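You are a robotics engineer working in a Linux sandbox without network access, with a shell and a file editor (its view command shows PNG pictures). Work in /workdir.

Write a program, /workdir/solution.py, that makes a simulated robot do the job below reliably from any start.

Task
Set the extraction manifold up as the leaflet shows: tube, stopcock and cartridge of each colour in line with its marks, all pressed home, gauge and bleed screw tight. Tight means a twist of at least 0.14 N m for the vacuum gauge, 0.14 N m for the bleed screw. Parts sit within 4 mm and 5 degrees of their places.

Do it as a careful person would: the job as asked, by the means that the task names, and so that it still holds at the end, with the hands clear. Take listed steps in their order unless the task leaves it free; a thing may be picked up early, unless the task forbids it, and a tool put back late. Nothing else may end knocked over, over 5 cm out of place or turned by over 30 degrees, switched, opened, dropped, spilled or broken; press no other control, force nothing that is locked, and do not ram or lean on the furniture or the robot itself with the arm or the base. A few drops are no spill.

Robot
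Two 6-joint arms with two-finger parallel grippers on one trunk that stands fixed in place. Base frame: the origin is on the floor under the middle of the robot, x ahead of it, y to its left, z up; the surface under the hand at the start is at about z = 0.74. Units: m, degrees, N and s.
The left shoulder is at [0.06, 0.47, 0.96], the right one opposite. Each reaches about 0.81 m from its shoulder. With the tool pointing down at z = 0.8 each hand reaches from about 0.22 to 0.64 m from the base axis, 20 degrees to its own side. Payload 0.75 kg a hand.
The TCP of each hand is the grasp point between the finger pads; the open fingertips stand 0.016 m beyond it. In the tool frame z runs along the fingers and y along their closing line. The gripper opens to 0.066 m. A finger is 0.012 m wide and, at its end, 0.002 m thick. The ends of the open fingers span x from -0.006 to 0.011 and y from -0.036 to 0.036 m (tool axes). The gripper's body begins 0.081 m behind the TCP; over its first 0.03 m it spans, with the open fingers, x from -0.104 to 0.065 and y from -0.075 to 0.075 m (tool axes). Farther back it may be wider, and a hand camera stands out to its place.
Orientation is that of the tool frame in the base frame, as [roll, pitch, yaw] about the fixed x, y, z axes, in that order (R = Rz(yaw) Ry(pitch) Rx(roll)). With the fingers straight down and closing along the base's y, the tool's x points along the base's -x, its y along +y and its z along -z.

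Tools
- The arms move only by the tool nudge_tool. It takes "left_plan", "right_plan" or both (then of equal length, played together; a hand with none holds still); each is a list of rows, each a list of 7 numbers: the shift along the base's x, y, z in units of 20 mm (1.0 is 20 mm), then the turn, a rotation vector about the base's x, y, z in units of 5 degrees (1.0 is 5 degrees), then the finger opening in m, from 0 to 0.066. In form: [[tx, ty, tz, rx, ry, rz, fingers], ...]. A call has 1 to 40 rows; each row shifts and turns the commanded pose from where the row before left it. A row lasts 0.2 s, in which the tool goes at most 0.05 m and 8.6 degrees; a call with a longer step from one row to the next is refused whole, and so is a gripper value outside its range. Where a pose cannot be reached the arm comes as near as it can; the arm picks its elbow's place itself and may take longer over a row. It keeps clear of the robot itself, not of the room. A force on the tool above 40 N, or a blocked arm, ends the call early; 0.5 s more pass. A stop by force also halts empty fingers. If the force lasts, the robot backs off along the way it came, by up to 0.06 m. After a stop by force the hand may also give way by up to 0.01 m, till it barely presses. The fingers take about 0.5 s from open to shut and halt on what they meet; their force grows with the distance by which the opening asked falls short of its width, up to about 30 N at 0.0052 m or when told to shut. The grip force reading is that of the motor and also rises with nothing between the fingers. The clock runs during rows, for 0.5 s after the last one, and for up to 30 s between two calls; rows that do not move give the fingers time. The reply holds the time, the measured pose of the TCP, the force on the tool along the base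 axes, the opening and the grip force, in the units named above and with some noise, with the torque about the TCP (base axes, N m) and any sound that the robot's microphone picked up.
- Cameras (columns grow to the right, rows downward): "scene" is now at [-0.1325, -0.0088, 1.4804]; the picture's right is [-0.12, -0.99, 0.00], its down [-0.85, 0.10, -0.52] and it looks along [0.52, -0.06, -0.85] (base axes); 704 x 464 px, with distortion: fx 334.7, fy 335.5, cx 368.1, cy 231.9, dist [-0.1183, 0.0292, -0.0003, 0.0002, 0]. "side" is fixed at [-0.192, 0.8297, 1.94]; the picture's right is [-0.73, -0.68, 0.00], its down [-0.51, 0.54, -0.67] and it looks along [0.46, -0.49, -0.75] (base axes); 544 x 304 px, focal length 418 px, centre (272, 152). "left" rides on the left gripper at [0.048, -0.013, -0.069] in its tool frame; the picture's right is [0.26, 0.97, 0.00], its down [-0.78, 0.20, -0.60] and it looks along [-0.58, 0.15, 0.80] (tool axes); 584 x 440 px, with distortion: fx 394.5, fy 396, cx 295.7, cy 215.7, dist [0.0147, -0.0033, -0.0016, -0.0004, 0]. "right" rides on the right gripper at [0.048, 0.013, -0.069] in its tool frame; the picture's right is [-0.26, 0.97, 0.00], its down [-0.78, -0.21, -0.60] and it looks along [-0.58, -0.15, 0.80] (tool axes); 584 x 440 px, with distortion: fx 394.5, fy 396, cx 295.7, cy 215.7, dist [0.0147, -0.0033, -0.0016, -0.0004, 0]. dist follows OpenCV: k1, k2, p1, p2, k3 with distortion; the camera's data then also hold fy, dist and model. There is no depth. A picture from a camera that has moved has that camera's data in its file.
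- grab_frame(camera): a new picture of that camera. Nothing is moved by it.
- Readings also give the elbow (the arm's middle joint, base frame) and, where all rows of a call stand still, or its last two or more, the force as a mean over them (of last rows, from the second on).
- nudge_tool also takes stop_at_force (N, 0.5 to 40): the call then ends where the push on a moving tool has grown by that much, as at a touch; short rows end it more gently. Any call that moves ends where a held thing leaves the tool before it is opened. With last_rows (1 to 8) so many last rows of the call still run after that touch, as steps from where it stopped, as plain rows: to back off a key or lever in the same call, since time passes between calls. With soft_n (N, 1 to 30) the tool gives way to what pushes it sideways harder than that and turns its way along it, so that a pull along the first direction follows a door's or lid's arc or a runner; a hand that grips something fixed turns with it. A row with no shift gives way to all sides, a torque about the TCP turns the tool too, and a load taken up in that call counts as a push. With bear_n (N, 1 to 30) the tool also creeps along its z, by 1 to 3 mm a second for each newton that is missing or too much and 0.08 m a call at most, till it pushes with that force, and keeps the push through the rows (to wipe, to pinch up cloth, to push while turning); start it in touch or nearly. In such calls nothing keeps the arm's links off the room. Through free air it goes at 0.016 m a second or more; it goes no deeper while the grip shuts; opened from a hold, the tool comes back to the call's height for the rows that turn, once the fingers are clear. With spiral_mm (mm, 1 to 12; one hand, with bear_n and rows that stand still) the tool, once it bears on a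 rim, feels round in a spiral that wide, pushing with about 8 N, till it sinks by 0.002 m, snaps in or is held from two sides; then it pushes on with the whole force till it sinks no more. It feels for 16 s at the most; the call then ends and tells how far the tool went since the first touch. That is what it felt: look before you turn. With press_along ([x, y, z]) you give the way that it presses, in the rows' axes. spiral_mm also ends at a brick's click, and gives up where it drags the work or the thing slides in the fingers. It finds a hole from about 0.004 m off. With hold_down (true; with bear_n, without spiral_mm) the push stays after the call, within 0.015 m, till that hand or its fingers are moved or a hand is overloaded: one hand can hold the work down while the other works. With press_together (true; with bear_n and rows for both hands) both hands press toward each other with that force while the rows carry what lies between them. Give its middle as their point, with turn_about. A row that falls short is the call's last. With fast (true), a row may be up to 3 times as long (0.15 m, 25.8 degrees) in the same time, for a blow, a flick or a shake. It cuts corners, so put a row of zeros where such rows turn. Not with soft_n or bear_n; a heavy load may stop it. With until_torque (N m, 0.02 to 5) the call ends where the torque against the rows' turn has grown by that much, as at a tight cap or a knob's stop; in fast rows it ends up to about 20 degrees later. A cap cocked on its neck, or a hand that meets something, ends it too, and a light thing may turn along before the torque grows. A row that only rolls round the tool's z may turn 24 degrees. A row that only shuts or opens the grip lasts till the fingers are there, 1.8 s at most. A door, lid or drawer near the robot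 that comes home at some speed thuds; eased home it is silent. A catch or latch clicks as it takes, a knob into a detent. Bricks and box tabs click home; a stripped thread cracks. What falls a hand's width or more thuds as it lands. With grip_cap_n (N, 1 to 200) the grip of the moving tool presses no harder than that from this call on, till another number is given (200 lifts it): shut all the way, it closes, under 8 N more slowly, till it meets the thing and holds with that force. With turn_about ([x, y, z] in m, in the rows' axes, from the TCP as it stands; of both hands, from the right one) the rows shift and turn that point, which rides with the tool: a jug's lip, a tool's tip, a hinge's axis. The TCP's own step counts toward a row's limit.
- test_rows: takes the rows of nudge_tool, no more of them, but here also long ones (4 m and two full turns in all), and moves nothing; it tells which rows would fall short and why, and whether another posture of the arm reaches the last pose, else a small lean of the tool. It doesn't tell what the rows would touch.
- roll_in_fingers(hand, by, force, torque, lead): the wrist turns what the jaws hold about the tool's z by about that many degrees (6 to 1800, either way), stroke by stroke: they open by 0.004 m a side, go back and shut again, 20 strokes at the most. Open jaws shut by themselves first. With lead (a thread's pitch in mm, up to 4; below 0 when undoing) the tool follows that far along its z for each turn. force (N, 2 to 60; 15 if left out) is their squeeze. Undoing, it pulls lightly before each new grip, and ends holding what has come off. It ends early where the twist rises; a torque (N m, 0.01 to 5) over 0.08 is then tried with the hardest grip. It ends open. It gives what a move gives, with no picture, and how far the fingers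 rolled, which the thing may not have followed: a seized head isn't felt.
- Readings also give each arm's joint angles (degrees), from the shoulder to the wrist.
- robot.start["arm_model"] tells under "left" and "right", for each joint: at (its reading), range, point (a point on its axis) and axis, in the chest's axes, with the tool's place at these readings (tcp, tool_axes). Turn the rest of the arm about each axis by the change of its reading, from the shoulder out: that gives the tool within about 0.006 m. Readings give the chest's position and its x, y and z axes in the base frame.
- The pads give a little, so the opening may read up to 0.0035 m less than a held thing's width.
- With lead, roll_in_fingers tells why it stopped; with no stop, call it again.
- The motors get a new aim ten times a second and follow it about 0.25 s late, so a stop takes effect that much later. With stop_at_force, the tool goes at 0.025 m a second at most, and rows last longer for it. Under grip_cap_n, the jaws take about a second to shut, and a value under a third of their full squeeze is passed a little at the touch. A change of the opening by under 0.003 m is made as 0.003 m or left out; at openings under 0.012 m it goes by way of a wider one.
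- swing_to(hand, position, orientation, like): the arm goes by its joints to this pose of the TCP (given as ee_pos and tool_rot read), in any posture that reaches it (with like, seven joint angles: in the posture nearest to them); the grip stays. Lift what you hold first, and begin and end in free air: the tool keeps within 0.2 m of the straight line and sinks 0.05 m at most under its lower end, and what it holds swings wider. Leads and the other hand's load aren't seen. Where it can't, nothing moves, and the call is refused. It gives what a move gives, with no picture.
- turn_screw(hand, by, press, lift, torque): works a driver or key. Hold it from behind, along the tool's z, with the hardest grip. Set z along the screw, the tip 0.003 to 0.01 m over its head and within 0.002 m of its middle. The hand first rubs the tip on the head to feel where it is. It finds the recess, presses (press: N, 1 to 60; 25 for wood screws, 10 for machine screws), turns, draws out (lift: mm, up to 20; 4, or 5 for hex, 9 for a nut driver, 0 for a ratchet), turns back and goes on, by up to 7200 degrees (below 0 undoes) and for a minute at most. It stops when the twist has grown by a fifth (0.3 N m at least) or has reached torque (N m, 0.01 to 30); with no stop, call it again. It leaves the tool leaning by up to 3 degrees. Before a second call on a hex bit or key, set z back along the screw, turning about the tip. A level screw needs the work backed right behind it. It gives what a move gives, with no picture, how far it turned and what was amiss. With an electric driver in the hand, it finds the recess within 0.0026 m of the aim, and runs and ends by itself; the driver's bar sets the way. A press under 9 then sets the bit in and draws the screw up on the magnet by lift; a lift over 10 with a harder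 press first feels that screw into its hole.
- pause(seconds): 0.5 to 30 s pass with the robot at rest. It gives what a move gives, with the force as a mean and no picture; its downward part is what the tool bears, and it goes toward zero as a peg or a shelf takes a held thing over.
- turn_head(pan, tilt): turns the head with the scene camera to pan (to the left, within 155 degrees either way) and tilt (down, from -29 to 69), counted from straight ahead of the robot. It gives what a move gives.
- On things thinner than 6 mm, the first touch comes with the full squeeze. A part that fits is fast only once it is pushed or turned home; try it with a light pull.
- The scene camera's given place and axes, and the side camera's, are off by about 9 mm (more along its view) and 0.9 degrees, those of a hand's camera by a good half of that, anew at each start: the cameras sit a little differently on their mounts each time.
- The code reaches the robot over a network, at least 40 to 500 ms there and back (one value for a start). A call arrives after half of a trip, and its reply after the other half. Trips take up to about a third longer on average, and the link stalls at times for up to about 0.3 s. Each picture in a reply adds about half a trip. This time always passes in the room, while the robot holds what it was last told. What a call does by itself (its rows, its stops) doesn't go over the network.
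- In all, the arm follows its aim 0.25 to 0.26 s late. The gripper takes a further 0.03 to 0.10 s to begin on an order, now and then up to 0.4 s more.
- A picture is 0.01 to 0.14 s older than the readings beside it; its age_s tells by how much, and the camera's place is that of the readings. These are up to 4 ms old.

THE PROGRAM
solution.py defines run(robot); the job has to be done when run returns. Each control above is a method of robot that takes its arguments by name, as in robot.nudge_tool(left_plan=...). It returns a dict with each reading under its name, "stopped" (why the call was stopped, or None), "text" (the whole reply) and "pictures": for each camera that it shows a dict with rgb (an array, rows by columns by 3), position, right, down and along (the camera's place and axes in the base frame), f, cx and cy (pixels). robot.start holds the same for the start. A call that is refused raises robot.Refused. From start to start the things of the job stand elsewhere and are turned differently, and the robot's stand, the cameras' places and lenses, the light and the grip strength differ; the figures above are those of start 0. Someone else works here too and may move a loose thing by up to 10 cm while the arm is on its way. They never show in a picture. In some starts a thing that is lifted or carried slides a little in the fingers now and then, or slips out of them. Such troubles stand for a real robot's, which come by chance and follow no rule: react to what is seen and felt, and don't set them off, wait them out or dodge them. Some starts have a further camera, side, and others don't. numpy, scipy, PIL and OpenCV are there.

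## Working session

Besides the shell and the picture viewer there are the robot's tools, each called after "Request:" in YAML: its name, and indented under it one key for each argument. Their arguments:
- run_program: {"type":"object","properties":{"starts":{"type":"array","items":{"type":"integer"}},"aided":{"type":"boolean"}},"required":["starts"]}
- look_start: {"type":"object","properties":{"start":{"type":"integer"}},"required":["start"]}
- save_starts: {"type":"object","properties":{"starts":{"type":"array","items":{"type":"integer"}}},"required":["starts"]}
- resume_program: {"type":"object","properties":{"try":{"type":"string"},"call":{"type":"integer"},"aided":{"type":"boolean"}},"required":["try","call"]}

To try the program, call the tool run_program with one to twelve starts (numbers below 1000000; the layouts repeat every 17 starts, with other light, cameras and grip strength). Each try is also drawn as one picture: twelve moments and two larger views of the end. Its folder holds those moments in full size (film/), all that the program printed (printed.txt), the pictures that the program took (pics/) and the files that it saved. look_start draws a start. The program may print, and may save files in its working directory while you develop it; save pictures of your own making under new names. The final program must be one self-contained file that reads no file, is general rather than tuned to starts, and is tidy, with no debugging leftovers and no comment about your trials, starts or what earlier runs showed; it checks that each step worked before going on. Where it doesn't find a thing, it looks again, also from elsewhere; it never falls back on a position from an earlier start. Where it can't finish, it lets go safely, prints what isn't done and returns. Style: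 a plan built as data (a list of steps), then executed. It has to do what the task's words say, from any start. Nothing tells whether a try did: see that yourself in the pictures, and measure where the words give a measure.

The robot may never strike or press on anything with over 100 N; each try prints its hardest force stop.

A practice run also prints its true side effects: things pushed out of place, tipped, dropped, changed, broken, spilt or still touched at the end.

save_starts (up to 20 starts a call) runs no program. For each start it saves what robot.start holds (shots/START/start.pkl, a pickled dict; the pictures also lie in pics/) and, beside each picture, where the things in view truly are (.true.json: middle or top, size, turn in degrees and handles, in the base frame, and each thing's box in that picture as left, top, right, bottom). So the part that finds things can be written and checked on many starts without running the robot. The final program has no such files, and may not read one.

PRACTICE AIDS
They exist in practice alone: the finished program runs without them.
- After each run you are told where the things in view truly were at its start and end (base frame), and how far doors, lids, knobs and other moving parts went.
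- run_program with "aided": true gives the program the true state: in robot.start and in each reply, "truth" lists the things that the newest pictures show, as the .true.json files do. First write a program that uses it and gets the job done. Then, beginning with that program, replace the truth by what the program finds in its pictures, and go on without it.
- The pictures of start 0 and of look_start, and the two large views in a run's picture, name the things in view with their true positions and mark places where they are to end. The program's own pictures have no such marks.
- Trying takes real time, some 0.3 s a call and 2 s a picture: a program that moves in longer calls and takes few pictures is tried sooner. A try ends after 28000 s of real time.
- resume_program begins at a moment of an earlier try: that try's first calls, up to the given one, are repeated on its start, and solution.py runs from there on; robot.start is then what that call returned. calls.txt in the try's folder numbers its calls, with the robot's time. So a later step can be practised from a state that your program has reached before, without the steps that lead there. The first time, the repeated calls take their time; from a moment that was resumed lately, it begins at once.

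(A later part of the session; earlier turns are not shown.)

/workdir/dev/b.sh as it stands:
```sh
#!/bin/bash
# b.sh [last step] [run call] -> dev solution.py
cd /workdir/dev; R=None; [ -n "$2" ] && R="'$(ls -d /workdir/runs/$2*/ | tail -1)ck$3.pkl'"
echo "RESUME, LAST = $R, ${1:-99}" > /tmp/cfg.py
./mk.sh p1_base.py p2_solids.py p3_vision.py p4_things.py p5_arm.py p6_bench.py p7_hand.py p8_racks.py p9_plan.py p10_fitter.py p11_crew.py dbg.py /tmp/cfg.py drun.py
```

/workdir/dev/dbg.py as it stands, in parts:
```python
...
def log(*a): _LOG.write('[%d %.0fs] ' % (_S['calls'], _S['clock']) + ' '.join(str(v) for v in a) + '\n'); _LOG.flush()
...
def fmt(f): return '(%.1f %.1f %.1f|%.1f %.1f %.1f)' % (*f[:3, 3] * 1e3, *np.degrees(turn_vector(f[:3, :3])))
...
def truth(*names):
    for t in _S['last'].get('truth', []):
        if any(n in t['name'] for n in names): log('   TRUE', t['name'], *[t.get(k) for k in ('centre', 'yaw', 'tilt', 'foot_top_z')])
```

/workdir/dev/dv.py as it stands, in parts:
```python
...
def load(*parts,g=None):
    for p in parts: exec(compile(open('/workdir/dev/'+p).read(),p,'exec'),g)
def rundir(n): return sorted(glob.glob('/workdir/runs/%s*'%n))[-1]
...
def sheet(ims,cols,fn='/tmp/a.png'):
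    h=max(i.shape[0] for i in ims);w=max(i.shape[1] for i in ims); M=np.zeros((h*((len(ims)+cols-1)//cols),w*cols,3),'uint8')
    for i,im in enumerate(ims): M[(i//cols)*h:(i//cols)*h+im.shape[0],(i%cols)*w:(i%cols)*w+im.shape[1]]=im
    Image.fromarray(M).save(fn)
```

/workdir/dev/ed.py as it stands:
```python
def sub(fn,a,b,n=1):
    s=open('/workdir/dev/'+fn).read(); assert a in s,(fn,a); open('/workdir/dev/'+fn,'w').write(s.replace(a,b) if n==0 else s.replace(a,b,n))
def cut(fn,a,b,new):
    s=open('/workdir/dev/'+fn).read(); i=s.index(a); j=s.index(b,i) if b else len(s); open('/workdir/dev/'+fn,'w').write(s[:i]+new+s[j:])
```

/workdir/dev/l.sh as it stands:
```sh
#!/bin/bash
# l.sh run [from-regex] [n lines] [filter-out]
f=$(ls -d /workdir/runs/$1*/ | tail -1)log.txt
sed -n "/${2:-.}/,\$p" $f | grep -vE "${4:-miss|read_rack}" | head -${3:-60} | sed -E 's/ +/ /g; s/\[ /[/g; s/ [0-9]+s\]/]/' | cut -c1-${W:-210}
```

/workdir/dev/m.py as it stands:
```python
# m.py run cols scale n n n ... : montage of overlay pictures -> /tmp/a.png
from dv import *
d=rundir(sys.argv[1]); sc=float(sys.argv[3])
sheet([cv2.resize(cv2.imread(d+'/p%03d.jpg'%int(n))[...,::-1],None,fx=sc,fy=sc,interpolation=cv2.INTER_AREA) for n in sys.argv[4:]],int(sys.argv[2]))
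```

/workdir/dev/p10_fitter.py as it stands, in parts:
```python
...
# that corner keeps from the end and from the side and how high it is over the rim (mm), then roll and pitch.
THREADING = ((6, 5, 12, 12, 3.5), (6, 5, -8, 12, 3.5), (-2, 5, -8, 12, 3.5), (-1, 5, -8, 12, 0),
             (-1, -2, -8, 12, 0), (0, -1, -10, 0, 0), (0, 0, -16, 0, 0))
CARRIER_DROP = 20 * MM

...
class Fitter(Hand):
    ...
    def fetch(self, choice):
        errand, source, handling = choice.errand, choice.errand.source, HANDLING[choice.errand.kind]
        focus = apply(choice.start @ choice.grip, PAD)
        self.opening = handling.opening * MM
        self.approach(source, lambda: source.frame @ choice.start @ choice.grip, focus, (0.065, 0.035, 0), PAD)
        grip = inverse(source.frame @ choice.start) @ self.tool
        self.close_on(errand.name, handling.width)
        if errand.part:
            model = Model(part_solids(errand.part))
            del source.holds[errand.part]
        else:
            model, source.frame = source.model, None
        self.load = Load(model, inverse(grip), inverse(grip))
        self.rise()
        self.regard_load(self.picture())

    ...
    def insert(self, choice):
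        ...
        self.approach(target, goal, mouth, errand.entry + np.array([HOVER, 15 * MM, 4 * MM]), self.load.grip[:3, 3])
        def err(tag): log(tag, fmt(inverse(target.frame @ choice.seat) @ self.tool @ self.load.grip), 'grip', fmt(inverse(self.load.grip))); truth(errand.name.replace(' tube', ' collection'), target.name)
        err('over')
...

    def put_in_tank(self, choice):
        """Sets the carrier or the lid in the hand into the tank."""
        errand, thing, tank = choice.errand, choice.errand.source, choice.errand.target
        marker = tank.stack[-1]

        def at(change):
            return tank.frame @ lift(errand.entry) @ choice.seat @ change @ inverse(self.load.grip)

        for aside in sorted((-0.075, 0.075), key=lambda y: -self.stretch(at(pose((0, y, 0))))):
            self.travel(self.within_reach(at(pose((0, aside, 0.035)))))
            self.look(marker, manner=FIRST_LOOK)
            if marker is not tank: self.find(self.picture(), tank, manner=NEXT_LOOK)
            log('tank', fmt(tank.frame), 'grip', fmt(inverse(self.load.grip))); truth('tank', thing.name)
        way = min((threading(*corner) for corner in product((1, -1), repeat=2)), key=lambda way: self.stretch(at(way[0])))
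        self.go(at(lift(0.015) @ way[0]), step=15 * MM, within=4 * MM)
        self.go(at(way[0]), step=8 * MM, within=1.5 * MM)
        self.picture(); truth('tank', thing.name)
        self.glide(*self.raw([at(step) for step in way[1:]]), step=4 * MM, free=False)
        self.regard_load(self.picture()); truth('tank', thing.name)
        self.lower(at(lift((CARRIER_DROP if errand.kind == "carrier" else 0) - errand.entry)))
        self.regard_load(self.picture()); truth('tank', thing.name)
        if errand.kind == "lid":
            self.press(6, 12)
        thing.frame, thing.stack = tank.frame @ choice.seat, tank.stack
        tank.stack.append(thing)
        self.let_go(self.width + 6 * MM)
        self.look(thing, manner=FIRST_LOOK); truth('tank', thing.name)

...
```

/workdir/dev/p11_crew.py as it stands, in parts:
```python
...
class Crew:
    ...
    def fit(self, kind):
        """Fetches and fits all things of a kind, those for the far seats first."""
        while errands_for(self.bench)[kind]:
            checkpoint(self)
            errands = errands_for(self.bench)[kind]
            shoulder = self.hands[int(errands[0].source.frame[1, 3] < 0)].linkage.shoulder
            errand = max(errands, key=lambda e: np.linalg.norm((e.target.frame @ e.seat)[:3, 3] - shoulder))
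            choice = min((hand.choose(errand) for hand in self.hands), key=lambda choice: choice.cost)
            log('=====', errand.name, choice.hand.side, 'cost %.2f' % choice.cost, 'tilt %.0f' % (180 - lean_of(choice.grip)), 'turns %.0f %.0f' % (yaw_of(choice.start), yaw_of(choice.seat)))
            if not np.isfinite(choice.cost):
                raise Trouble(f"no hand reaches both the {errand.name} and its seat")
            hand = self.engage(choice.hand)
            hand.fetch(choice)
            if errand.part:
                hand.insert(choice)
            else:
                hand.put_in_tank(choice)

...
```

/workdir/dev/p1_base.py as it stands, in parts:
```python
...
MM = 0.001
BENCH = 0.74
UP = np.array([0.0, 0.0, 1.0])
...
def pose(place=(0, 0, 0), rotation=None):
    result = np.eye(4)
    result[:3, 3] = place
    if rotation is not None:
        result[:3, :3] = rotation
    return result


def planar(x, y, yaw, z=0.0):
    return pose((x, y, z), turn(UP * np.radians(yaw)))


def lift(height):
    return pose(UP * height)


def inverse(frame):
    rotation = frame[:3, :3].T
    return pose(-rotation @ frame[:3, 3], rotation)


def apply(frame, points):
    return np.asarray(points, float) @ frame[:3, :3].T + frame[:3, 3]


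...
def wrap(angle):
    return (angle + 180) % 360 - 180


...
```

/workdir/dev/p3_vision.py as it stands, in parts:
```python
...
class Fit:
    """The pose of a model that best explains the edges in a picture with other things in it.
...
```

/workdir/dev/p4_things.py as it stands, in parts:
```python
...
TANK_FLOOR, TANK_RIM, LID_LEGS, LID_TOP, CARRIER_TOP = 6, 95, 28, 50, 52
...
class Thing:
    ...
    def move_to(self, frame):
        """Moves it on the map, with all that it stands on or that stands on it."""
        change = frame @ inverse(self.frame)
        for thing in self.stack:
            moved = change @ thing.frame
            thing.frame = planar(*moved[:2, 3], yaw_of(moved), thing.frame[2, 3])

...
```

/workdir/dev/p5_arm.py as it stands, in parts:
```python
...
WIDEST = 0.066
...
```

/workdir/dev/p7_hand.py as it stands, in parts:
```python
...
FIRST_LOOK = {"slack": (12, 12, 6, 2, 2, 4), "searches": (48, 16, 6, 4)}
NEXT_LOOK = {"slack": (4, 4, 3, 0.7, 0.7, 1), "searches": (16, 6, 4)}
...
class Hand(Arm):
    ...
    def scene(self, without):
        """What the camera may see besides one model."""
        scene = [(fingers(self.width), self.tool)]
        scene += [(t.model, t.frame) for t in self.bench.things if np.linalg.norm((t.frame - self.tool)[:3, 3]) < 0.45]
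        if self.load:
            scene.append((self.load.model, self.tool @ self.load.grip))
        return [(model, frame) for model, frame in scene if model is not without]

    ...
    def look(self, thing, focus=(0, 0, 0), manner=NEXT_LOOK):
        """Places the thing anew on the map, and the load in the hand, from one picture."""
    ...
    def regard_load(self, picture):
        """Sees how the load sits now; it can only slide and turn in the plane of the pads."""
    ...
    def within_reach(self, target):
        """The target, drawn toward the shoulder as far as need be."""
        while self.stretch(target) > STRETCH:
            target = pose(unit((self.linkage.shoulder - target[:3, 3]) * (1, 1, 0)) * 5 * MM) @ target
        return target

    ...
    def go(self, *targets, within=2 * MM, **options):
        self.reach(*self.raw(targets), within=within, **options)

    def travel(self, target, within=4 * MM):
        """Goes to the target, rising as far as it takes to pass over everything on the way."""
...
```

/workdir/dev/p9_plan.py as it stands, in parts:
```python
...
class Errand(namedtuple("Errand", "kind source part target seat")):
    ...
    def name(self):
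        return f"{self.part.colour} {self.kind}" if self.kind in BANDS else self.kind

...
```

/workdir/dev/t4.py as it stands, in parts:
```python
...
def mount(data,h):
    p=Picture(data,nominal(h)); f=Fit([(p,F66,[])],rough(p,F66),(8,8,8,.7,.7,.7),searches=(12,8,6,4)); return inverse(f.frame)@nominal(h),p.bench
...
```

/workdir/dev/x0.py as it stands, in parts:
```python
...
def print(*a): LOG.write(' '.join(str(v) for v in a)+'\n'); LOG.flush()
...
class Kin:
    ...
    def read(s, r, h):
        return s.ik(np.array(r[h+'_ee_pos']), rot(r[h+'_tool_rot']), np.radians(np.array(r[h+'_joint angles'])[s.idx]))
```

View /tmp/a.png

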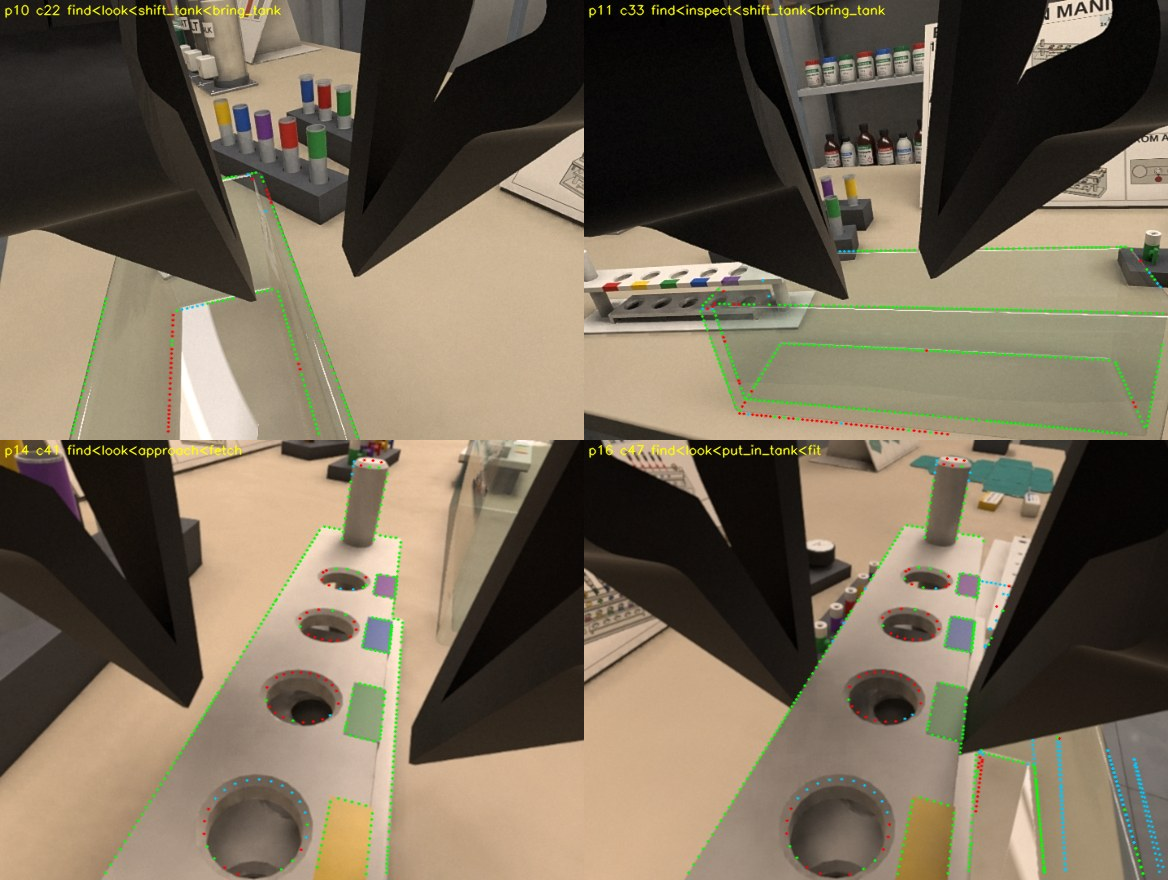

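```bash
cd /workdir/dev; python - <<'E'
from ed import *
cut('p10_fitter.py','    def put_in_tank','        way = min(','''    def sight_tank(self, choice):
        """Sees the tank, with the hand still empty, from where the load will hide it. Returns the
        corrections that hold for the hand there."""
        tank, rim = choice.errand.target, UP * TANK_RIM * MM
        self.opening = WIDEST
        for manner in (FIRST_LOOK, NEXT_LOOK):
            self.travel(tank.frame @ lift(choice.errand.entry + 15 * MM) @ choice.seat @ choice.grip)
            self.look(tank.stack[-1], rim, manner)
        if tank.stack[-1] is not tank:
            fit = Fit(self.picture(), tank.model, self.scene(tank.model), tank.frame, (1.5, 1.5, 1, 0.2, 0.2, 0.5), rim)
            tank.move_to(fit.frame)
        log('tank', fmt(tank.frame)); truth('tank', 'carrier')
        return self.skew, self.offset.copy()

    def put_in_tank(self, choice):
        """Fetches the carrier or the lid and sets it into the tank."""
        errand, thing, tank = choice.errand, choice.errand.source, choice.errand.target
        corrections = self.sight_tank(choice)
        self.fetch(choice)
        self.skew, self.offset = corrections

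        def at(change):
            return tank.frame @ lift(errand.entry) @ choice.seat @ change @ inverse(self.load.grip)

        self.travel(self.within_reach(at(lift(0.03)) @ pose((0, -0.045 * np.sign(self.mount[1, 3]), 0))))
        picture = self.picture()
        self.regard_load(picture)
        fit = Fit(picture, tank.model, self.scene(tank.model), tank.frame, (1, 3, 1, 0.3, 0.3, 0.7), UP * TANK_RIM * MM)
        log('tank', fmt(tank.frame), fmt(fit.frame), 'grip', fmt(inverse(self.load.grip))); truth('tank', thing.name)
        self.go(at(lift(0.02))); self.regard_load(self.picture()); log('rel', fmt(inverse(tank.frame) @ self.tool @ self.load.grip)); rel('tank', thing.name)
''')
sub('p11_crew.py','''            hand.fetch(choice)
            if errand.part:
''','''            if errand.part:
                hand.fetch(choice)
''')
s=open('dbg.py').read()+'''
def rel(a, b):
    T = [[t for t in _S['last'].get('truth', []) if n in t['name']] for n in (a, b)]
    if T[0] and T[1]:
        p, q = T[0][0], T[1][0]; f = planar(*p['centre'][:2], p['yaw'], BENCH)
        log('   TRUE', b, 'in', a, (apply(inverse(f), q['centre']) * 1e3).round(1), 'yaw', wrap(q['yaw'] - p['yaw']), 'tilts', p.get('tilt'), q.get('tilt'), 'foot', q['foot_top_z'], 'base', p['centre'], p['yaw'])
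    else: log('   TRUE unseen', a, b)
'''
open('dbg.py','w').write(s)
sub('p10_fitter.py',"truth('tank', thing.name)","rel('tank', thing.name)",0)
sub('p10_fitter.py',"truth(errand.name.replace(' tube', ' collection'), target.name)","rel(target.name, errand.name.replace(' tube', ' collection'))",0)
E
./b.sh 5 019 33; sed -n 30,36p ../runs/019_start0/calls.txt | cut -c1-100
```

```text
30 77.3 s nudge_tool
31 79.6 s nudge_tool
32 84.5 s nudge_tool
33 84.7 s grab_frame
34 91.6 s nudge_tool
35 98.0 s nudge_tool
36 98.1 s grab_frame
```

Request:
resume_program:
  try: "019_start0"
  call: 33
  aided: true

```text
start 0: the program crashed; ended at 143 s after 30 calls; force stops 0; side effects: none; picture: runs/020_start0/film.png
truly, at the start (base frame, m): manifold tank middle [0.427, -0.066, 0.787], turned -105.0 degrees; tube carrier middle [0.434, 0.249, 0.782], turned -80.0 degrees; manifold lid middle [0.406, -0.397, 0.765], turned -91.0 degrees; red collection tube middle [0.573, 0.169, 0.781], turned -76.0 degrees; yellow collection tube middle [0.547, 0.277, 0.781], turned -76.0 degrees; green collection tube middle [0.582, 0.133, 0.781], turned -76.0 degrees; blue collection tube middle [0.556, 0.241, 0.781], turned -76.0 degrees; purple collection tube middle [0.565, 0.205, 0.781], turned -76.0 degrees; red stopcock middle [0.56, -0.278, 0.766], turned -90.0 degrees; red cartridge middle [0.666, 0.257, 0.781], turned -86.0 degrees; yellow stopcock middle [0.561, -0.315, 0.766], turned -90.0 degrees; yellow cartridge middle [0.673, 0.146, 0.781], turned -86.0 degrees; green stopcock middle [0.56, -0.204, 0.766], turned -90.0 degrees; green cartridge middle [0.668, 0.22, 0.781], turned -86.0 degrees; blue stopcock middle [0.561, -0.352, 0.766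], turned -90.0 degrees; blue cartridge middle [0.664, 0.293, 0.781], turned -86.0 degrees
truly, at the end (base frame, m): manifold tank middle [0.384, -0.02, 0.787], turned -84.0 degrees; tube carrier middle [0.386, -0.028, 0.832], turned -84.0 degrees; manifold lid middle [0.406, -0.397, 0.765], turned -91.0 degrees; red collection tube middle [0.573, 0.169, 0.781], turned -76.0 degrees; yellow collection tube middle [0.547, 0.277, 0.781], turned -76.0 degrees; green collection tube middle [0.582, 0.133, 0.781], turned -76.0 degrees; blue collection tube middle [0.556, 0.241, 0.781], turned -76.0 degrees; purple collection tube middle [0.565, 0.205, 0.781], turned -76.0 degrees; red stopcock middle [0.56, -0.278, 0.766], turned -90.0 degrees; red cartridge middle [0.666, 0.257, 0.781], turned -86.0 degrees; yellow stopcock middle [0.561, -0.315, 0.766], turned -90.0 degrees; yellow cartridge middle [0.673, 0.146, 0.781], turned -86.0 degrees; green stopcock middle [0.56, -0.204, 0.766], turned -90.0 degrees; green cartridge middle [0.668, 0.22, 0.781], turned -86.0 degrees; blue stopcock middle [0.561, -0.352, 0.766], turned -90.0 degrees; blue cartridge middle [0.664, 0.293, 0.781], turned -86.0 degrees
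Traceback (most recent call last):
  File "solution.py", line 1808, in run
    step(crew, *args)
    ~~~~^^^^^^^^^^^^^
  File "solution.py", line 1699, in fit
    hand.put_in_tank(choice)
    ~~~~~~~~~~~~~~~~^^^^^^^^
  File "solution.py", line 1595, in put_in_tank
    self.look(thing, manner=FIRST_LOOK); rel('tank', thing.name)
    ~~~~~~~~~^^^^^^^^^^^^^^^^^^^^^^^^^^
  File "solution.py", line 1071, in look
    raise Lost(thing)
<run_path>.Lost: the carrier was not found
```

```bash
cd /workdir/dev; ls ../runs | tail -2; ./l.sh 020 . 110 'miss|<go<|go<|fetch'
```

```text
019_start0
020_start0
[33] ###### 2 set the carrier into the tank
[33] CK 33 step 2
[33] CK 33 step 2
[33] ===== carrier left cost 0.09 tilt 16 turns 0 0
[37] fit p12 find<look<sight_tank<put_in_tank s0.76 w0.44 d1.89 n219 ch [10. 1.8 -1.2] [-0.3 -0.3 0.5]
[39] fit p13 find<look<sight_tank<put_in_tank s0.79 w0.52 d1.50 n205 ch [0. 0.1 -0. ] [0.1 -0. 0.1]
[39] tank (383.3 -27.7 740.0|0.0 0.0 -84.4)
[39] TRUE manifold tank [0.384, -0.02, 0.787] -84.0 0 [0.74, 0.835]
[39] TRUE tube carrier [0.434, 0.249, 0.782] -80.0 0 [0.74, 0.824]
[50] fit p18 regard_load<put_in_tank<fit s0.85 w0.55 d0.33 n310 ch [0.8 -0.1 1.4] [0.3 -0.3 -0. ]
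[50] fit p18 put_in_tank<fit s0.77 w0.46 d1.50 n59 ch [-0.1 0.2 0.1] [0.1 0. 0. ]
[50] tank (383.3 -27.7 740.0|0.0 0.0 -84.4) (383.7 -27.6 740.1|0.1 -0.1 -84.4) grip (-1.4 0.0 59.5|-0.4 164.2 0.1)
[50] TRUE carrier in tank [-0.5 43.3 162. ] yaw 0.0 tilts 0 1 foot [0.857, 0.947] base [0.384, -0.02, 0.787] -84.0
[53] fit p19 regard_load<put_in_tank<fit s0.82 w0.58 d0.31 n315 ch [0.2 0. 1.7] [-0.5 -0.2 -0. ]
[53] rel (0.2 0.5 118.0|-0.5 -0.4 0.1)
[53] TRUE carrier in tank [6.2 1.4 158. ] yaw 0.0 tilts 0 1 foot [0.855, 0.942] base [0.384, -0.02, 0.787] -84.0
[56] TRUE carrier in tank [8.5 -4.9 161. ] yaw 0.0 tilts 0 13 foot [0.846, 0.957] base [0.384, -0.02, 0.787] -84.0
[57] nudge l 35 put_in_tank<fit F [-1.9 2.2 2.3] w37.6 z877.8
[58] fit p20 regard_load<put_in_tank<fit s0.85 w0.69 d0.32 n322 ch [-0.9 -0.1 2.1] [0.4 -8.4 0.2]
[58] TRUE carrier in tank [6. -0.6 121. ] yaw 0.0 tilts 0 7 foot [0.802, 0.92] base [0.384, -0.02, 0.787] -84.0
[59] nudge l 13 lower<put_in_tank<fit F [-13.6 21.5 16.9] w37.2 z844.2
[60] fit p21 regard_load<put_in_tank<fit s0.28 w0.07 d0.70 n325 ch [-0.8 -0. 0.1] [-0.3 -2.1 -0.1]
[60] fit p21 regard_load<put_in_tank<fit s0.87 w0.71 d0.29 n340 ch [-7.6 -0.1 4.7] [0.3 -28.9 0.1]
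[60] TRUE carrier in tank [8.2 1.2 92. ] yaw 0.0 tilts 0 21 foot [0.746, 0.919] base [0.384, -0.02, 0.787] -84.0
[63] fit p22 find<look<put_in_tank<fit s0.32 w0.02 d4.34 n239 ch [-0.6 -3.5 1.6] [-2.2 -0.2 -1.7]
[63] fit p22 find<look<put_in_tank<fit s0.18 w0.07 d2.56 n292 ch [-8.4 -3. 1. ] [-0.9 -0.4 -0.3]
[63] fit p22 find<look<put_in_tank<fit s0.22 w0.10 d3.36 n223 ch [-5.9 -7.4 1. ] [0.2 -0.4 -2.1]
[63] fit p22 find<look<put_in_tank<fit s0.18 w0.09 d2.25 n306 ch [-9.8 -8.2 4.2] [-0.6 -0.6 0.2]
```

```bash
cd /workdir/dev; python m.py 020 2 1 13 18 21 22
```

```text
(no output)
```

View /tmp/a.png

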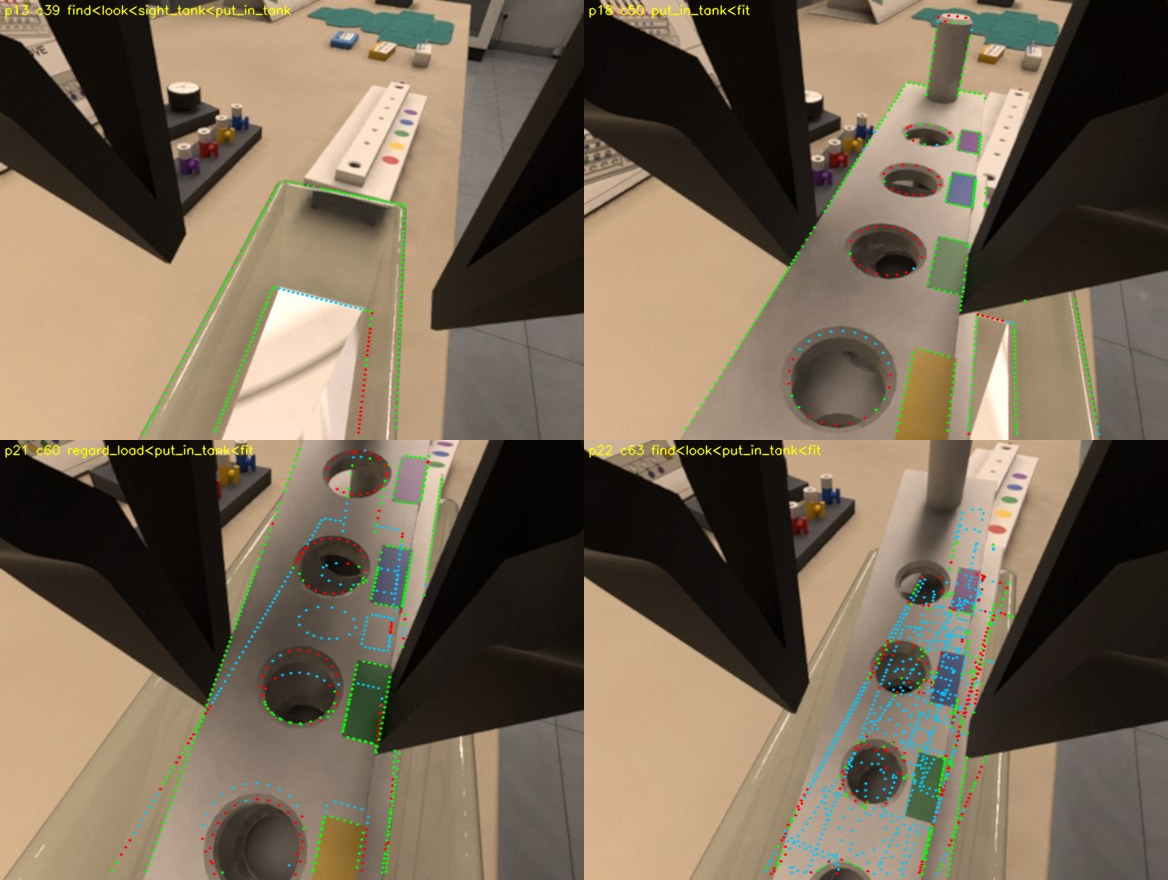

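```bash
cd /workdir/dev; ls ../runs/020_start0/pics | head -30 | tr '\n' ' '; python - <<'E'
from dv import *
a=cv2.imread(rundir('020')+'/p013.jpg')[...,::-1]
fs=sorted(glob.glob(rundir('020')+'/pics/*left.png')); print(fs[:4])
r=[np.array(Image.open(f).convert('RGB'))[::-1,::-1] for f in fs]
d=[np.abs(x.astype(float)/x.mean()-a/a.mean()).mean() for x in r]; k=int(np.argmin(d)); print(fs[k])
z=lambda im:cv2.resize(np.ascontiguousarray(im[160:330,250:430]),None,fx=3.5,fy=3.5,interpolation=cv2.INTER_CUBIC)
sheet([z(r[k]),z(a)],2)
E
```

```text
045_right.json 045_right.png 052_left.json 052_left.png 054_left.json 054_left.png 057_left.json 057_left.png 059_left.json 059_left.png 061_left.json 061_left.png 065_left.json 065_left.png 068_left.json 068_left.png 071_left.json 071_left.png 075_left.json 075_left.png 078_left.json 078_left.png 080_left.json 080_left.png 084_left.json 084_left.png ['/workdir/runs/020_start0/pics/052_left.png', '/workdir/runs/020_start0/pics/054_left.png', '/workdir/runs/020_start0/pics/057_left.png', '/workdir/runs/020_start0/pics/059_left.png']
/workdir/runs/020_start0/pics/054_left.png
```

View /tmp/a.png

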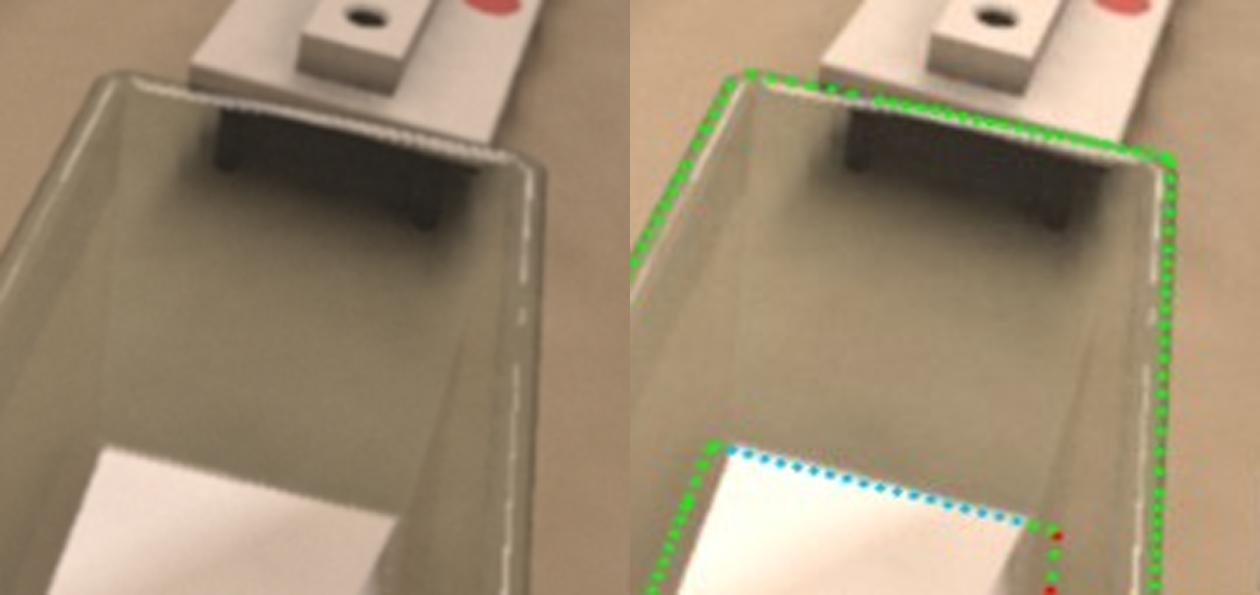

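```bash
cd /workdir/dev; python - <<'E'
from ed import *
cut('p10_fitter.py','''        tank, rim = choice.errand.target''','''        return self.skew, self.offset.copy()''','''        tank, rim = choice.errand.target, UP * TANK_RIM * MM
        over = lift(choice.errand.entry + 15 * MM) @ choice.seat @ choice.grip
        self.opening = WIDEST
        self.travel(self.within_reach(tank.frame @ pose((0.15 * np.sign(over[0, 0]), 0, 0.02)) @ over))
        self.look(tank.stack[-1], rim, FIRST_LOOK); log('tank', fmt(tank.frame)); truth('tank')
        self.travel(tank.frame @ over)
        self.look(tank.stack[-1], rim, {"slack": (1, 8, 2, 1, 1, 2), "searches": (32, 12, 6, 4)})
        log('tank', fmt(tank.frame))
''')
cut('p10_fitter.py','THREADING = ','CARRIER_DROP','''THREADING = ((8, 5, 12, 12, 3.5), (8, 5, -8, 12, 3.5), (-6, 5, -8, 12, 3.5), (-5, 5, -8, 12, 0),
             (-4, -2, -8, 12, 0), (-3, -1, -10, 0, 0), (0, 0, -18, 0, 0))
''')
E
./b.sh 3
```

```text
(no output)
```

Request:
run_program:
  starts: [0,2,3,4,5,7]
  aided: true

```text
start 0: the program crashed; ended at 98 s after 36 calls; force stops 0; side effects: none; picture: runs/021_start0/film.png
truly, at the start (base frame, m): manifold tank middle [0.427, -0.066, 0.787], turned -105.0 degrees; tube carrier middle [0.434, 0.249, 0.782], turned -80.0 degrees; manifold lid middle [0.406, -0.397, 0.765], turned -91.0 degrees; red collection tube middle [0.573, 0.169, 0.781], turned -76.0 degrees; yellow collection tube middle [0.547, 0.277, 0.781], turned -76.0 degrees; green collection tube middle [0.582, 0.133, 0.781], turned -76.0 degrees; blue collection tube middle [0.556, 0.241, 0.781], turned -76.0 degrees; purple collection tube middle [0.565, 0.205, 0.781], turned -76.0 degrees; red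 stopcock middle [0.56, -0.278, 0.766], turned -90.0 degrees; red cartridge middle [0.666, 0.257, 0.781], turned -86.0 degrees; yellow stopcock middle [0.561, -0.315, 0.766], turned -90.0 degrees; yellow cartridge middle [0.673, 0.146, 0.781], turned -86.0 degrees; green stopcock middle [0.56, -0.204, 0.766], turned -90.0 degrees; green cartridge middle [0.668, 0.22, 0.781], turned -86.0 degrees; blue stopcock middle [0.561, -0.352, 0.766], turned -90.0 degrees; blue cartridge middle [0.664, 0.293, 0.781], turned -86.0 degrees
truly, at the end (base frame, m): manifold tank middle [0.382, -0.021, 0.787], turned -84.0 degrees; tube carrier middle [0.434, 0.249, 0.782], turned -80.0 degrees; manifold lid middle [0.406, -0.397, 0.765], turned -91.0 degrees; red collection tube middle [0.573, 0.169, 0.781], turned -76.0 degrees; yellow collection tube middle [0.547, 0.277, 0.781], turned -76.0 degrees; green collection tube middle [0.582, 0.133, 0.781], turned -76.0 degrees; blue collection tube middle [0.556, 0.241, 0.781], turned -76.0 degrees; purple collection tube middle [0.565, 0.205, 0.781], turned -76.0 degrees; red stopcock middle [0.56, -0.278, 0.766], turned -90.0 degrees; red cartridge middle [0.666, 0.257, 0.781], turned -86.0 degrees; yellow stopcock middle [0.561, -0.315, 0.766], turned -90.0 degrees; yellow cartridge middle [0.673, 0.146, 0.781], turned -86.0 degrees; green stopcock middle [0.56, -0.204, 0.766], turned -90.0 degrees; green cartridge middle [0.668, 0.22, 0.781], turned -86.0 degrees; blue stopcock middle [0.561, -0.352, 0.766], turned -90.0 degrees; blue cartridge middle [0.664, 0.293, 0.781], turned -86.0 degrees
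Traceback (most recent call last):
  File "solution.py", line 1807, in run
    step(crew, *args)
    ~~~~^^^^^^^^^^^^^
  File "solution.py", line 1698, in fit
    hand.put_in_tank(choice)
    ~~~~~~~~~~~~~~~~^^^^^^^^
  File "solution.py", line 1568, in put_in_tank
    corrections = self.sight_tank(choice)
  File "solution.py", line 1559, in sight_tank
    self.look(tank.stack[-1], rim, FIRST_LOOK); log('tank', fmt(tank.frame)); truth('tank')
    ~~~~~~~~~^^^^^^^^^^^^^^^^^^^^^^^^^^^^^^^^^
  File "solution.py", line 1071, in look
    raise Lost(thing)
<run_path>.Lost: the tank was not found

start 2: the program ran to its end; ended at 176 s after 70 calls; force stops 0; side effects: none; picture: runs/021_start2/film.png
truly, at the start (base frame, m): manifold tank middle [0.387, -0.079, 0.787], turned -160.0 degrees; tube carrier middle [0.265, 0.291, 0.782], turned -86.0 degrees; manifold lid middle [0.296, -0.337, 0.765], turned -88.0 degrees; red collection tube middle [0.42, 0.253, 0.781], turned -63.0 degrees; yellow collection tube middle [0.37, 0.352, 0.781], turned -63.0 degrees; green collection tube middle [0.436, 0.22, 0.781], turned -63.0 degrees; blue collection tube middle [0.386, 0.319, 0.781], turned -63.0 degrees; purple collection tube middle [0.403, 0.286, 0.781], turned -63.0 degrees; red stopcock middle [0.41, -0.357, 0.766], turned -96.0 degrees; red cartridge middle [0.515, 0.328, 0.781], turned -87.0 degrees; yellow stopcock middle [0.405, -0.394, 0.766], turned -96.0 degrees; yellow cartridge middle [0.521, 0.217, 0.781], turned -87.0 degrees; green stopcock middle [0.418, -0.284, 0.766], turned -96.0 degrees; green cartridge middle [0.517, 0.291, 0.781], turned -87.0 degrees; blue stopcock middle [0.401, -0.431, 0.766], turned -96.0 degrees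; blue cartridge middle [0.513, 0.365, 0.781], turned -87.0 degrees
truly, at the end (base frame, m): manifold tank middle [0.31, -0.026, 0.787], turned -93.0 degrees; tube carrier middle [0.31, -0.027, 0.788], turned -93.0 degrees; manifold lid middle [0.296, -0.337, 0.765], turned -88.0 degrees; red collection tube middle [0.42, 0.253, 0.781], turned -63.0 degrees; yellow collection tube middle [0.37, 0.352, 0.781], turned -63.0 degrees; green collection tube middle [0.436, 0.22, 0.781], turned -63.0 degrees; blue collection tube middle [0.386, 0.319, 0.781], turned -63.0 degrees; purple collection tube middle [0.403, 0.286, 0.781], turned -63.0 degrees; red stopcock middle [0.41, -0.357, 0.766], turned -96.0 degrees; red cartridge middle [0.515, 0.328, 0.781], turned -87.0 degrees; yellow stopcock middle [0.405, -0.394, 0.766], turned -96.0 degrees; yellow cartridge middle [0.521, 0.217, 0.781], turned -87.0 degrees; green stopcock middle [0.418, -0.284, 0.766], turned -96.0 degrees; green cartridge middle [0.517, 0.291, 0.781], turned -87.0 degrees; blue stopcock middle [0.401, -0.431, 0.766], turned -96.0 degrees; blue cartridge middle [0.513, 0.365, 0.781], turned -87.0 degrees

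start 3: the program ran to its end; ended at 109 s after 49 calls; force stops 0; side effects: none; picture: runs/021_start3/film.png
truly, at the start (base frame, m): manifold tank middle [0.423, 0.066, 0.787], turned 169.0 degrees; tube carrier middle [0.314, 0.318, 0.782], turned -91.0 degrees; manifold lid middle [0.345, -0.202, 0.765], turned 80.0 degrees; red collection tube middle [0.409, 0.211, 0.781], turned -92.0 degrees; yellow collection tube middle [0.414, 0.322, 0.781], turned -92.0 degrees; green collection tube middle [0.408, 0.174, 0.781], turned -92.0 degrees; blue collection tube middle [0.412, 0.285, 0.781], turned -92.0 degrees; purple collection tube middle [0.411, 0.248, 0.781], turned -92.0 degrees; red stopcock middle [0.473, -0.22, 0.766], turned -88.0 degrees; red cartridge middle [0.547, 0.323, 0.781], turned -102.0 degrees; yellow stopcock middle [0.475, -0.257, 0.766], turned -88.0 degrees; yellow cartridge middle [0.524, 0.214, 0.781], turned -102.0 degrees; green stopcock middle [0.471, -0.146, 0.766], turned -88.0 degrees; green cartridge middle [0.539, 0.287, 0.781], turned -102.0 degrees; blue stopcock middle [0.476, -0.294, 0.766], turned -88.0 degrees; blue cartridge middle [0.555, 0.359, 0.781], turned -102.0 degrees
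truly, at the end (base frame, m): manifold tank middle [0.422, 0.067, 0.787], turned 169.0 degrees; tube carrier middle [0.422, 0.068, 0.788], turned -12.0 degrees; manifold lid middle [0.345, -0.202, 0.765], turned 80.0 degrees; red collection tube middle [0.409, 0.211, 0.781], turned -92.0 degrees; yellow collection tube middle [0.414, 0.322, 0.781], turned -92.0 degrees; green collection tube middle [0.408, 0.174, 0.781], turned -92.0 degrees; blue collection tube middle [0.412, 0.285, 0.781], turned -92.0 degrees; purple collection tube middle [0.411, 0.248, 0.781], turned -92.0 degrees; red stopcock middle [0.473, -0.22, 0.766], turned -88.0 degrees; red cartridge middle [0.547, 0.323, 0.781], turned -102.0 degrees; yellow stopcock middle [0.475, -0.257, 0.766], turned -88.0 degrees; yellow cartridge middle [0.524, 0.214, 0.781], turned -102.0 degrees; green stopcock middle [0.471, -0.146, 0.766], turned -88.0 degrees; green cartridge middle [0.539, 0.287, 0.781], turned -102.0 degrees; blue stopcock middle [0.476, -0.294, 0.766], turned -88.0 degrees; blue cartridge middle [0.555, 0.359, 0.781], turned -102.0 degrees

start 4: the program crashed; ended at 65 s after 22 calls; force stops 0; side effects: none; picture: runs/021_start4/film.png
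truly, at the start (base frame, m): manifold tank middle [0.464, -0.133, 0.787], turned -93.0 degrees; tube carrier middle [0.326, 0.245, 0.782], turned -97.0 degrees; manifold lid middle [0.302, -0.445, 0.765], turned -96.0 degrees; red collection tube middle [0.435, 0.142, 0.781], turned -85.0 degrees; yellow collection tube middle [0.424, 0.253, 0.781], turned -85.0 degrees; green collection tube middle [0.438, 0.105, 0.781], turned -85.0 degrees; blue collection tube middle [0.428, 0.216, 0.781], turned -85.0 degrees; purple collection tube middle [0.431, 0.179, 0.781], turned -85.0 degrees; red stopcock middle [0.434, -0.413, 0.766], turned -95.0 degrees; red cartridge middle [0.532, 0.189, 0.781], turned -105.0 degrees; yellow stopcock middle [0.431, -0.45, 0.766], turned -95.0 degrees; yellow cartridge middle [0.503, 0.082, 0.781], turned -105.0 degrees; green stopcock middle [0.44, -0.339, 0.766], turned -95.0 degrees; green cartridge middle [0.523, 0.154, 0.781], turned -105.0 degrees; blue stopcock middle [0.428, -0.486, 0.766], turned -95.0 degrees; blue cartridge middle [0.542, 0.225, 0.781], turned -105.0 degrees
truly, at the end (base frame, m): manifold tank middle [0.464, -0.133, 0.787], turned -93.0 degrees; tube carrier middle [0.326, 0.245, 0.782], turned -97.0 degrees; manifold lid middle [0.302, -0.445, 0.765], turned -96.0 degrees; red collection tube middle [0.435, 0.142, 0.781], turned -85.0 degrees; yellow collection tube middle [0.424, 0.253, 0.781], turned -85.0 degrees; green collection tube middle [0.438, 0.105, 0.781], turned -85.0 degrees; blue collection tube middle [0.428, 0.216, 0.781], turned -85.0 degrees; purple collection tube middle [0.431, 0.179, 0.781], turned -85.0 degrees; red stopcock middle [0.434, -0.413, 0.766], turned -95.0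 degrees; red cartridge middle [0.532, 0.189, 0.781], turned -105.0 degrees; yellow stopcock middle [0.431, -0.45, 0.766], turned -95.0 degrees; yellow cartridge middle [0.503, 0.082, 0.781], turned -105.0 degrees; green stopcock middle [0.44, -0.339, 0.766], turned -95.0 degrees; green cartridge middle [0.523, 0.154, 0.781], turned -105.0 degrees; blue stopcock middle [0.428, -0.486, 0.766], turned -95.0 degrees; blue cartridge middle [0.542, 0.225, 0.781], turned -105.0 degrees
Traceback (most recent call last):
  File "solution.py", line 1807, in run
    step(crew, *args)
    ~~~~^^^^^^^^^^^^^
  File "solution.py", line 1679, in bring_tank
    self.engage(hand).shift_tank(tank, wall, frames)
    ~~~~~~~~~~~~~~~~~~~~~~~~~~~~^^^^^^^^^^^^^^^^^^^^
  File "solution.py", line 1615, in shift_tank
    self.look(tank.stack[-1], manner=FIRST_LOOK); truth('tank')
    ~~~~~~~~~^^^^^^^^^^^^^^^^^^^^^^^^^^^^^^^^^^^
  File "solution.py", line 1071, in look
    raise Lost(thing)
<run_path>.Lost: the tank was not found

start 5: the program crashed; ended at 62 s after 22 calls; force stops 0; side effects: none; picture: runs/021_start5/film.png
truly, at the start (base frame, m): manifold tank middle [0.524, -0.037, 0.787], turned 7.0 degrees; tube carrier middle [0.383, 0.399, 0.782], turned 87.0 degrees; manifold lid middle [0.374, -0.279, 0.765], turned -89.0 degrees; red collection tube middle [0.486, 0.253, 0.781], turned -82.0 degrees; yellow collection tube middle [0.47, 0.363, 0.781], turned -82.0 degrees; green collection tube middle [0.491, 0.216, 0.781], turned -82.0 degrees; blue collection tube middle [0.475, 0.326, 0.781], turned -82.0 degrees; purple collection tube middle [0.48, 0.289, 0.781], turned -82.0 degrees; red stopcock middle [0.516, -0.275, 0.766], turned -96.0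 degrees; red cartridge middle [0.658, 0.359, 0.781], turned -89.0 degrees; yellow stopcock middle [0.512, -0.312, 0.766], turned -96.0 degrees; yellow cartridge middle [0.66, 0.248, 0.781], turned -89.0 degrees; green stopcock middle [0.524, -0.201, 0.766], turned -96.0 degrees; green cartridge middle [0.659, 0.322, 0.781], turned -89.0 degrees; blue stopcock middle [0.508, -0.348, 0.766], turned -96.0 degrees; blue cartridge middle [0.658, 0.396, 0.781], turned -89.0 degrees
truly, at the end (base frame, m): manifold tank middle [0.524, -0.037, 0.787], turned 7.0 degrees; tube carrier middle [0.383, 0.399, 0.782], turned 87.0 degrees; manifold lid middle [0.374, -0.279, 0.765], turned -89.0 degrees; red collection tube middle [0.486, 0.253, 0.781], turned -82.0 degrees; yellow collection tube middle [0.47, 0.363, 0.781], turned -82.0 degrees; green collection tube middle [0.491, 0.216, 0.781], turned -82.0 degrees; blue collection tube middle [0.475, 0.326, 0.781], turned -82.0 degrees; purple collection tube middle [0.48, 0.289, 0.781], turned -82.0 degrees; red stopcock middle [0.516, -0.275, 0.766], turned -96.0 degrees; red cartridge middle [0.658, 0.359, 0.781], turned -89.0 degrees; yellow stopcock middle [0.512, -0.312, 0.766], turned -96.0 degrees; yellow cartridge middle [0.66, 0.248, 0.781], turned -89.0 degrees; green stopcock middle [0.524, -0.201, 0.766], turned -96.0 degrees; green cartridge middle [0.659, 0.322, 0.781], turned -89.0 degrees; blue stopcock middle [0.508, -0.348, 0.766], turned -96.0 degrees; blue cartridge middle [0.658, 0.396, 0.781], turned -89.0 degrees
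Traceback (most recent call last):
  File "solution.py", line 1807, in run
    step(crew, *args)
    ~~~~^^^^^^^^^^^^^
  File "solution.py", line 1679, in bring_tank
    self.engage(hand).shift_tank(tank, wall, frames)
    ~~~~~~~~~~~~~~~~~~~~~~~~~~~~^^^^^^^^^^^^^^^^^^^^
  File "solution.py", line 1615, in shift_tank
    self.look(tank.stack[-1], manner=FIRST_LOOK); truth('tank')
    ~~~~~~~~~^^^^^^^^^^^^^^^^^^^^^^^^^^^^^^^^^^^
  File "solution.py", line 1071, in look
    raise Lost(thing)
<run_path>.Lost: the tank was not found

start 7: the program crashed; ended at 131 s after 60 calls; force stops 0; side effects: none; picture: runs/021_start7/film.png
truly, at the start (base frame, m): manifold tank middle [0.515, -0.019, 0.787], turned -50.0 degrees; tube carrier middle [0.38, 0.275, 0.782], turned 88.0 degrees; manifold lid middle [0.403, -0.314, 0.765], turned -91.0 degrees; red collection tube middle [0.505, 0.198, 0.781], turned -88.0 degrees; yellow collection tube middle [0.501, 0.309, 0.781], turned -88.0 degrees; green collection tube middle [0.507, 0.161, 0.781], turned -88.0 degrees; blue collection tube middle [0.502, 0.272, 0.781], turned -88.0 degrees; purple collection tube middle [0.504, 0.235, 0.781], turned -88.0 degrees; red stopcock middle [0.499, -0.349, 0.766], turned -103.0 degrees; red cartridge middle [0.61, 0.294, 0.781], turned -65.0 degrees; yellow stopcock middle [0.491, -0.386, 0.766], turned -103.0 degrees; yellow cartridge middle [0.656, 0.193, 0.781], turned -65.0 degrees; green stopcock middle [0.515, -0.277, 0.766], turned -103.0 degrees; green cartridge middle [0.625, 0.26, 0.781], turned -65.0 degrees; blue stopcock middle [0.483, -0.422, 0.766], turned -103.0 degrees; blue cartridge middle [0.594, 0.328, 0.781], turned -65.0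 degrees
truly, at the end (base frame, m): manifold tank middle [0.458, -0.076, 0.787], turned -55.0 degrees; tube carrier middle [0.543, 0.025, 0.761], turned -45.0 degrees; manifold lid middle [0.403, -0.314, 0.765], turned -91.0 degrees; red collection tube middle [0.505, 0.199, 0.781], turned -88.0 degrees; yellow collection tube middle [0.501, 0.31, 0.781], turned -88.0 degrees; green collection tube middle [0.506, 0.162, 0.781], turned -88.0 degrees; blue collection tube middle [0.502, 0.273, 0.781], turned -88.0 degrees; purple collection tube middle [0.504, 0.236, 0.781], turned -88.0 degrees; red stopcock middle [0.499, -0.349, 0.766], turned -103.0 degrees; red cartridge middle [0.61, 0.294, 0.781], turned -65.0 degrees; yellow stopcock middle [0.491, -0.386, 0.766], turned -103.0 degrees; yellow cartridge middle [0.656, 0.193, 0.781], turned -65.0 degrees; green stopcock middle [0.515, -0.277, 0.766], turned -103.0 degrees; green cartridge middle [0.625, 0.26, 0.781], turned -65.0 degrees; blue stopcock middle [0.483, -0.422, 0.766], turned -103.0 degrees; blue cartridge middle [0.594, 0.328, 0.781], turned -65.0 degrees
Traceback (most recent call last):
  File "solution.py", line 1807, in run
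    step(crew, *args)
    ~~~~^^^^^^^^^^^^^
  File "solution.py", line 1698, in fit
    hand.put_in_tank(choice)
    ~~~~~~~~~~~~~~~~^^^^^^^^
  File "solution.py", line 1594, in put_in_tank
    self.look(thing, manner=FIRST_LOOK); rel('tank', thing.name)
    ~~~~~~~~~^^^^^^^^^^^^^^^^^^^^^^^^^^
  File "solution.py", line 1071, in look
    raise Lost(thing)
<run_path>.Lost: the carrier was not found
```

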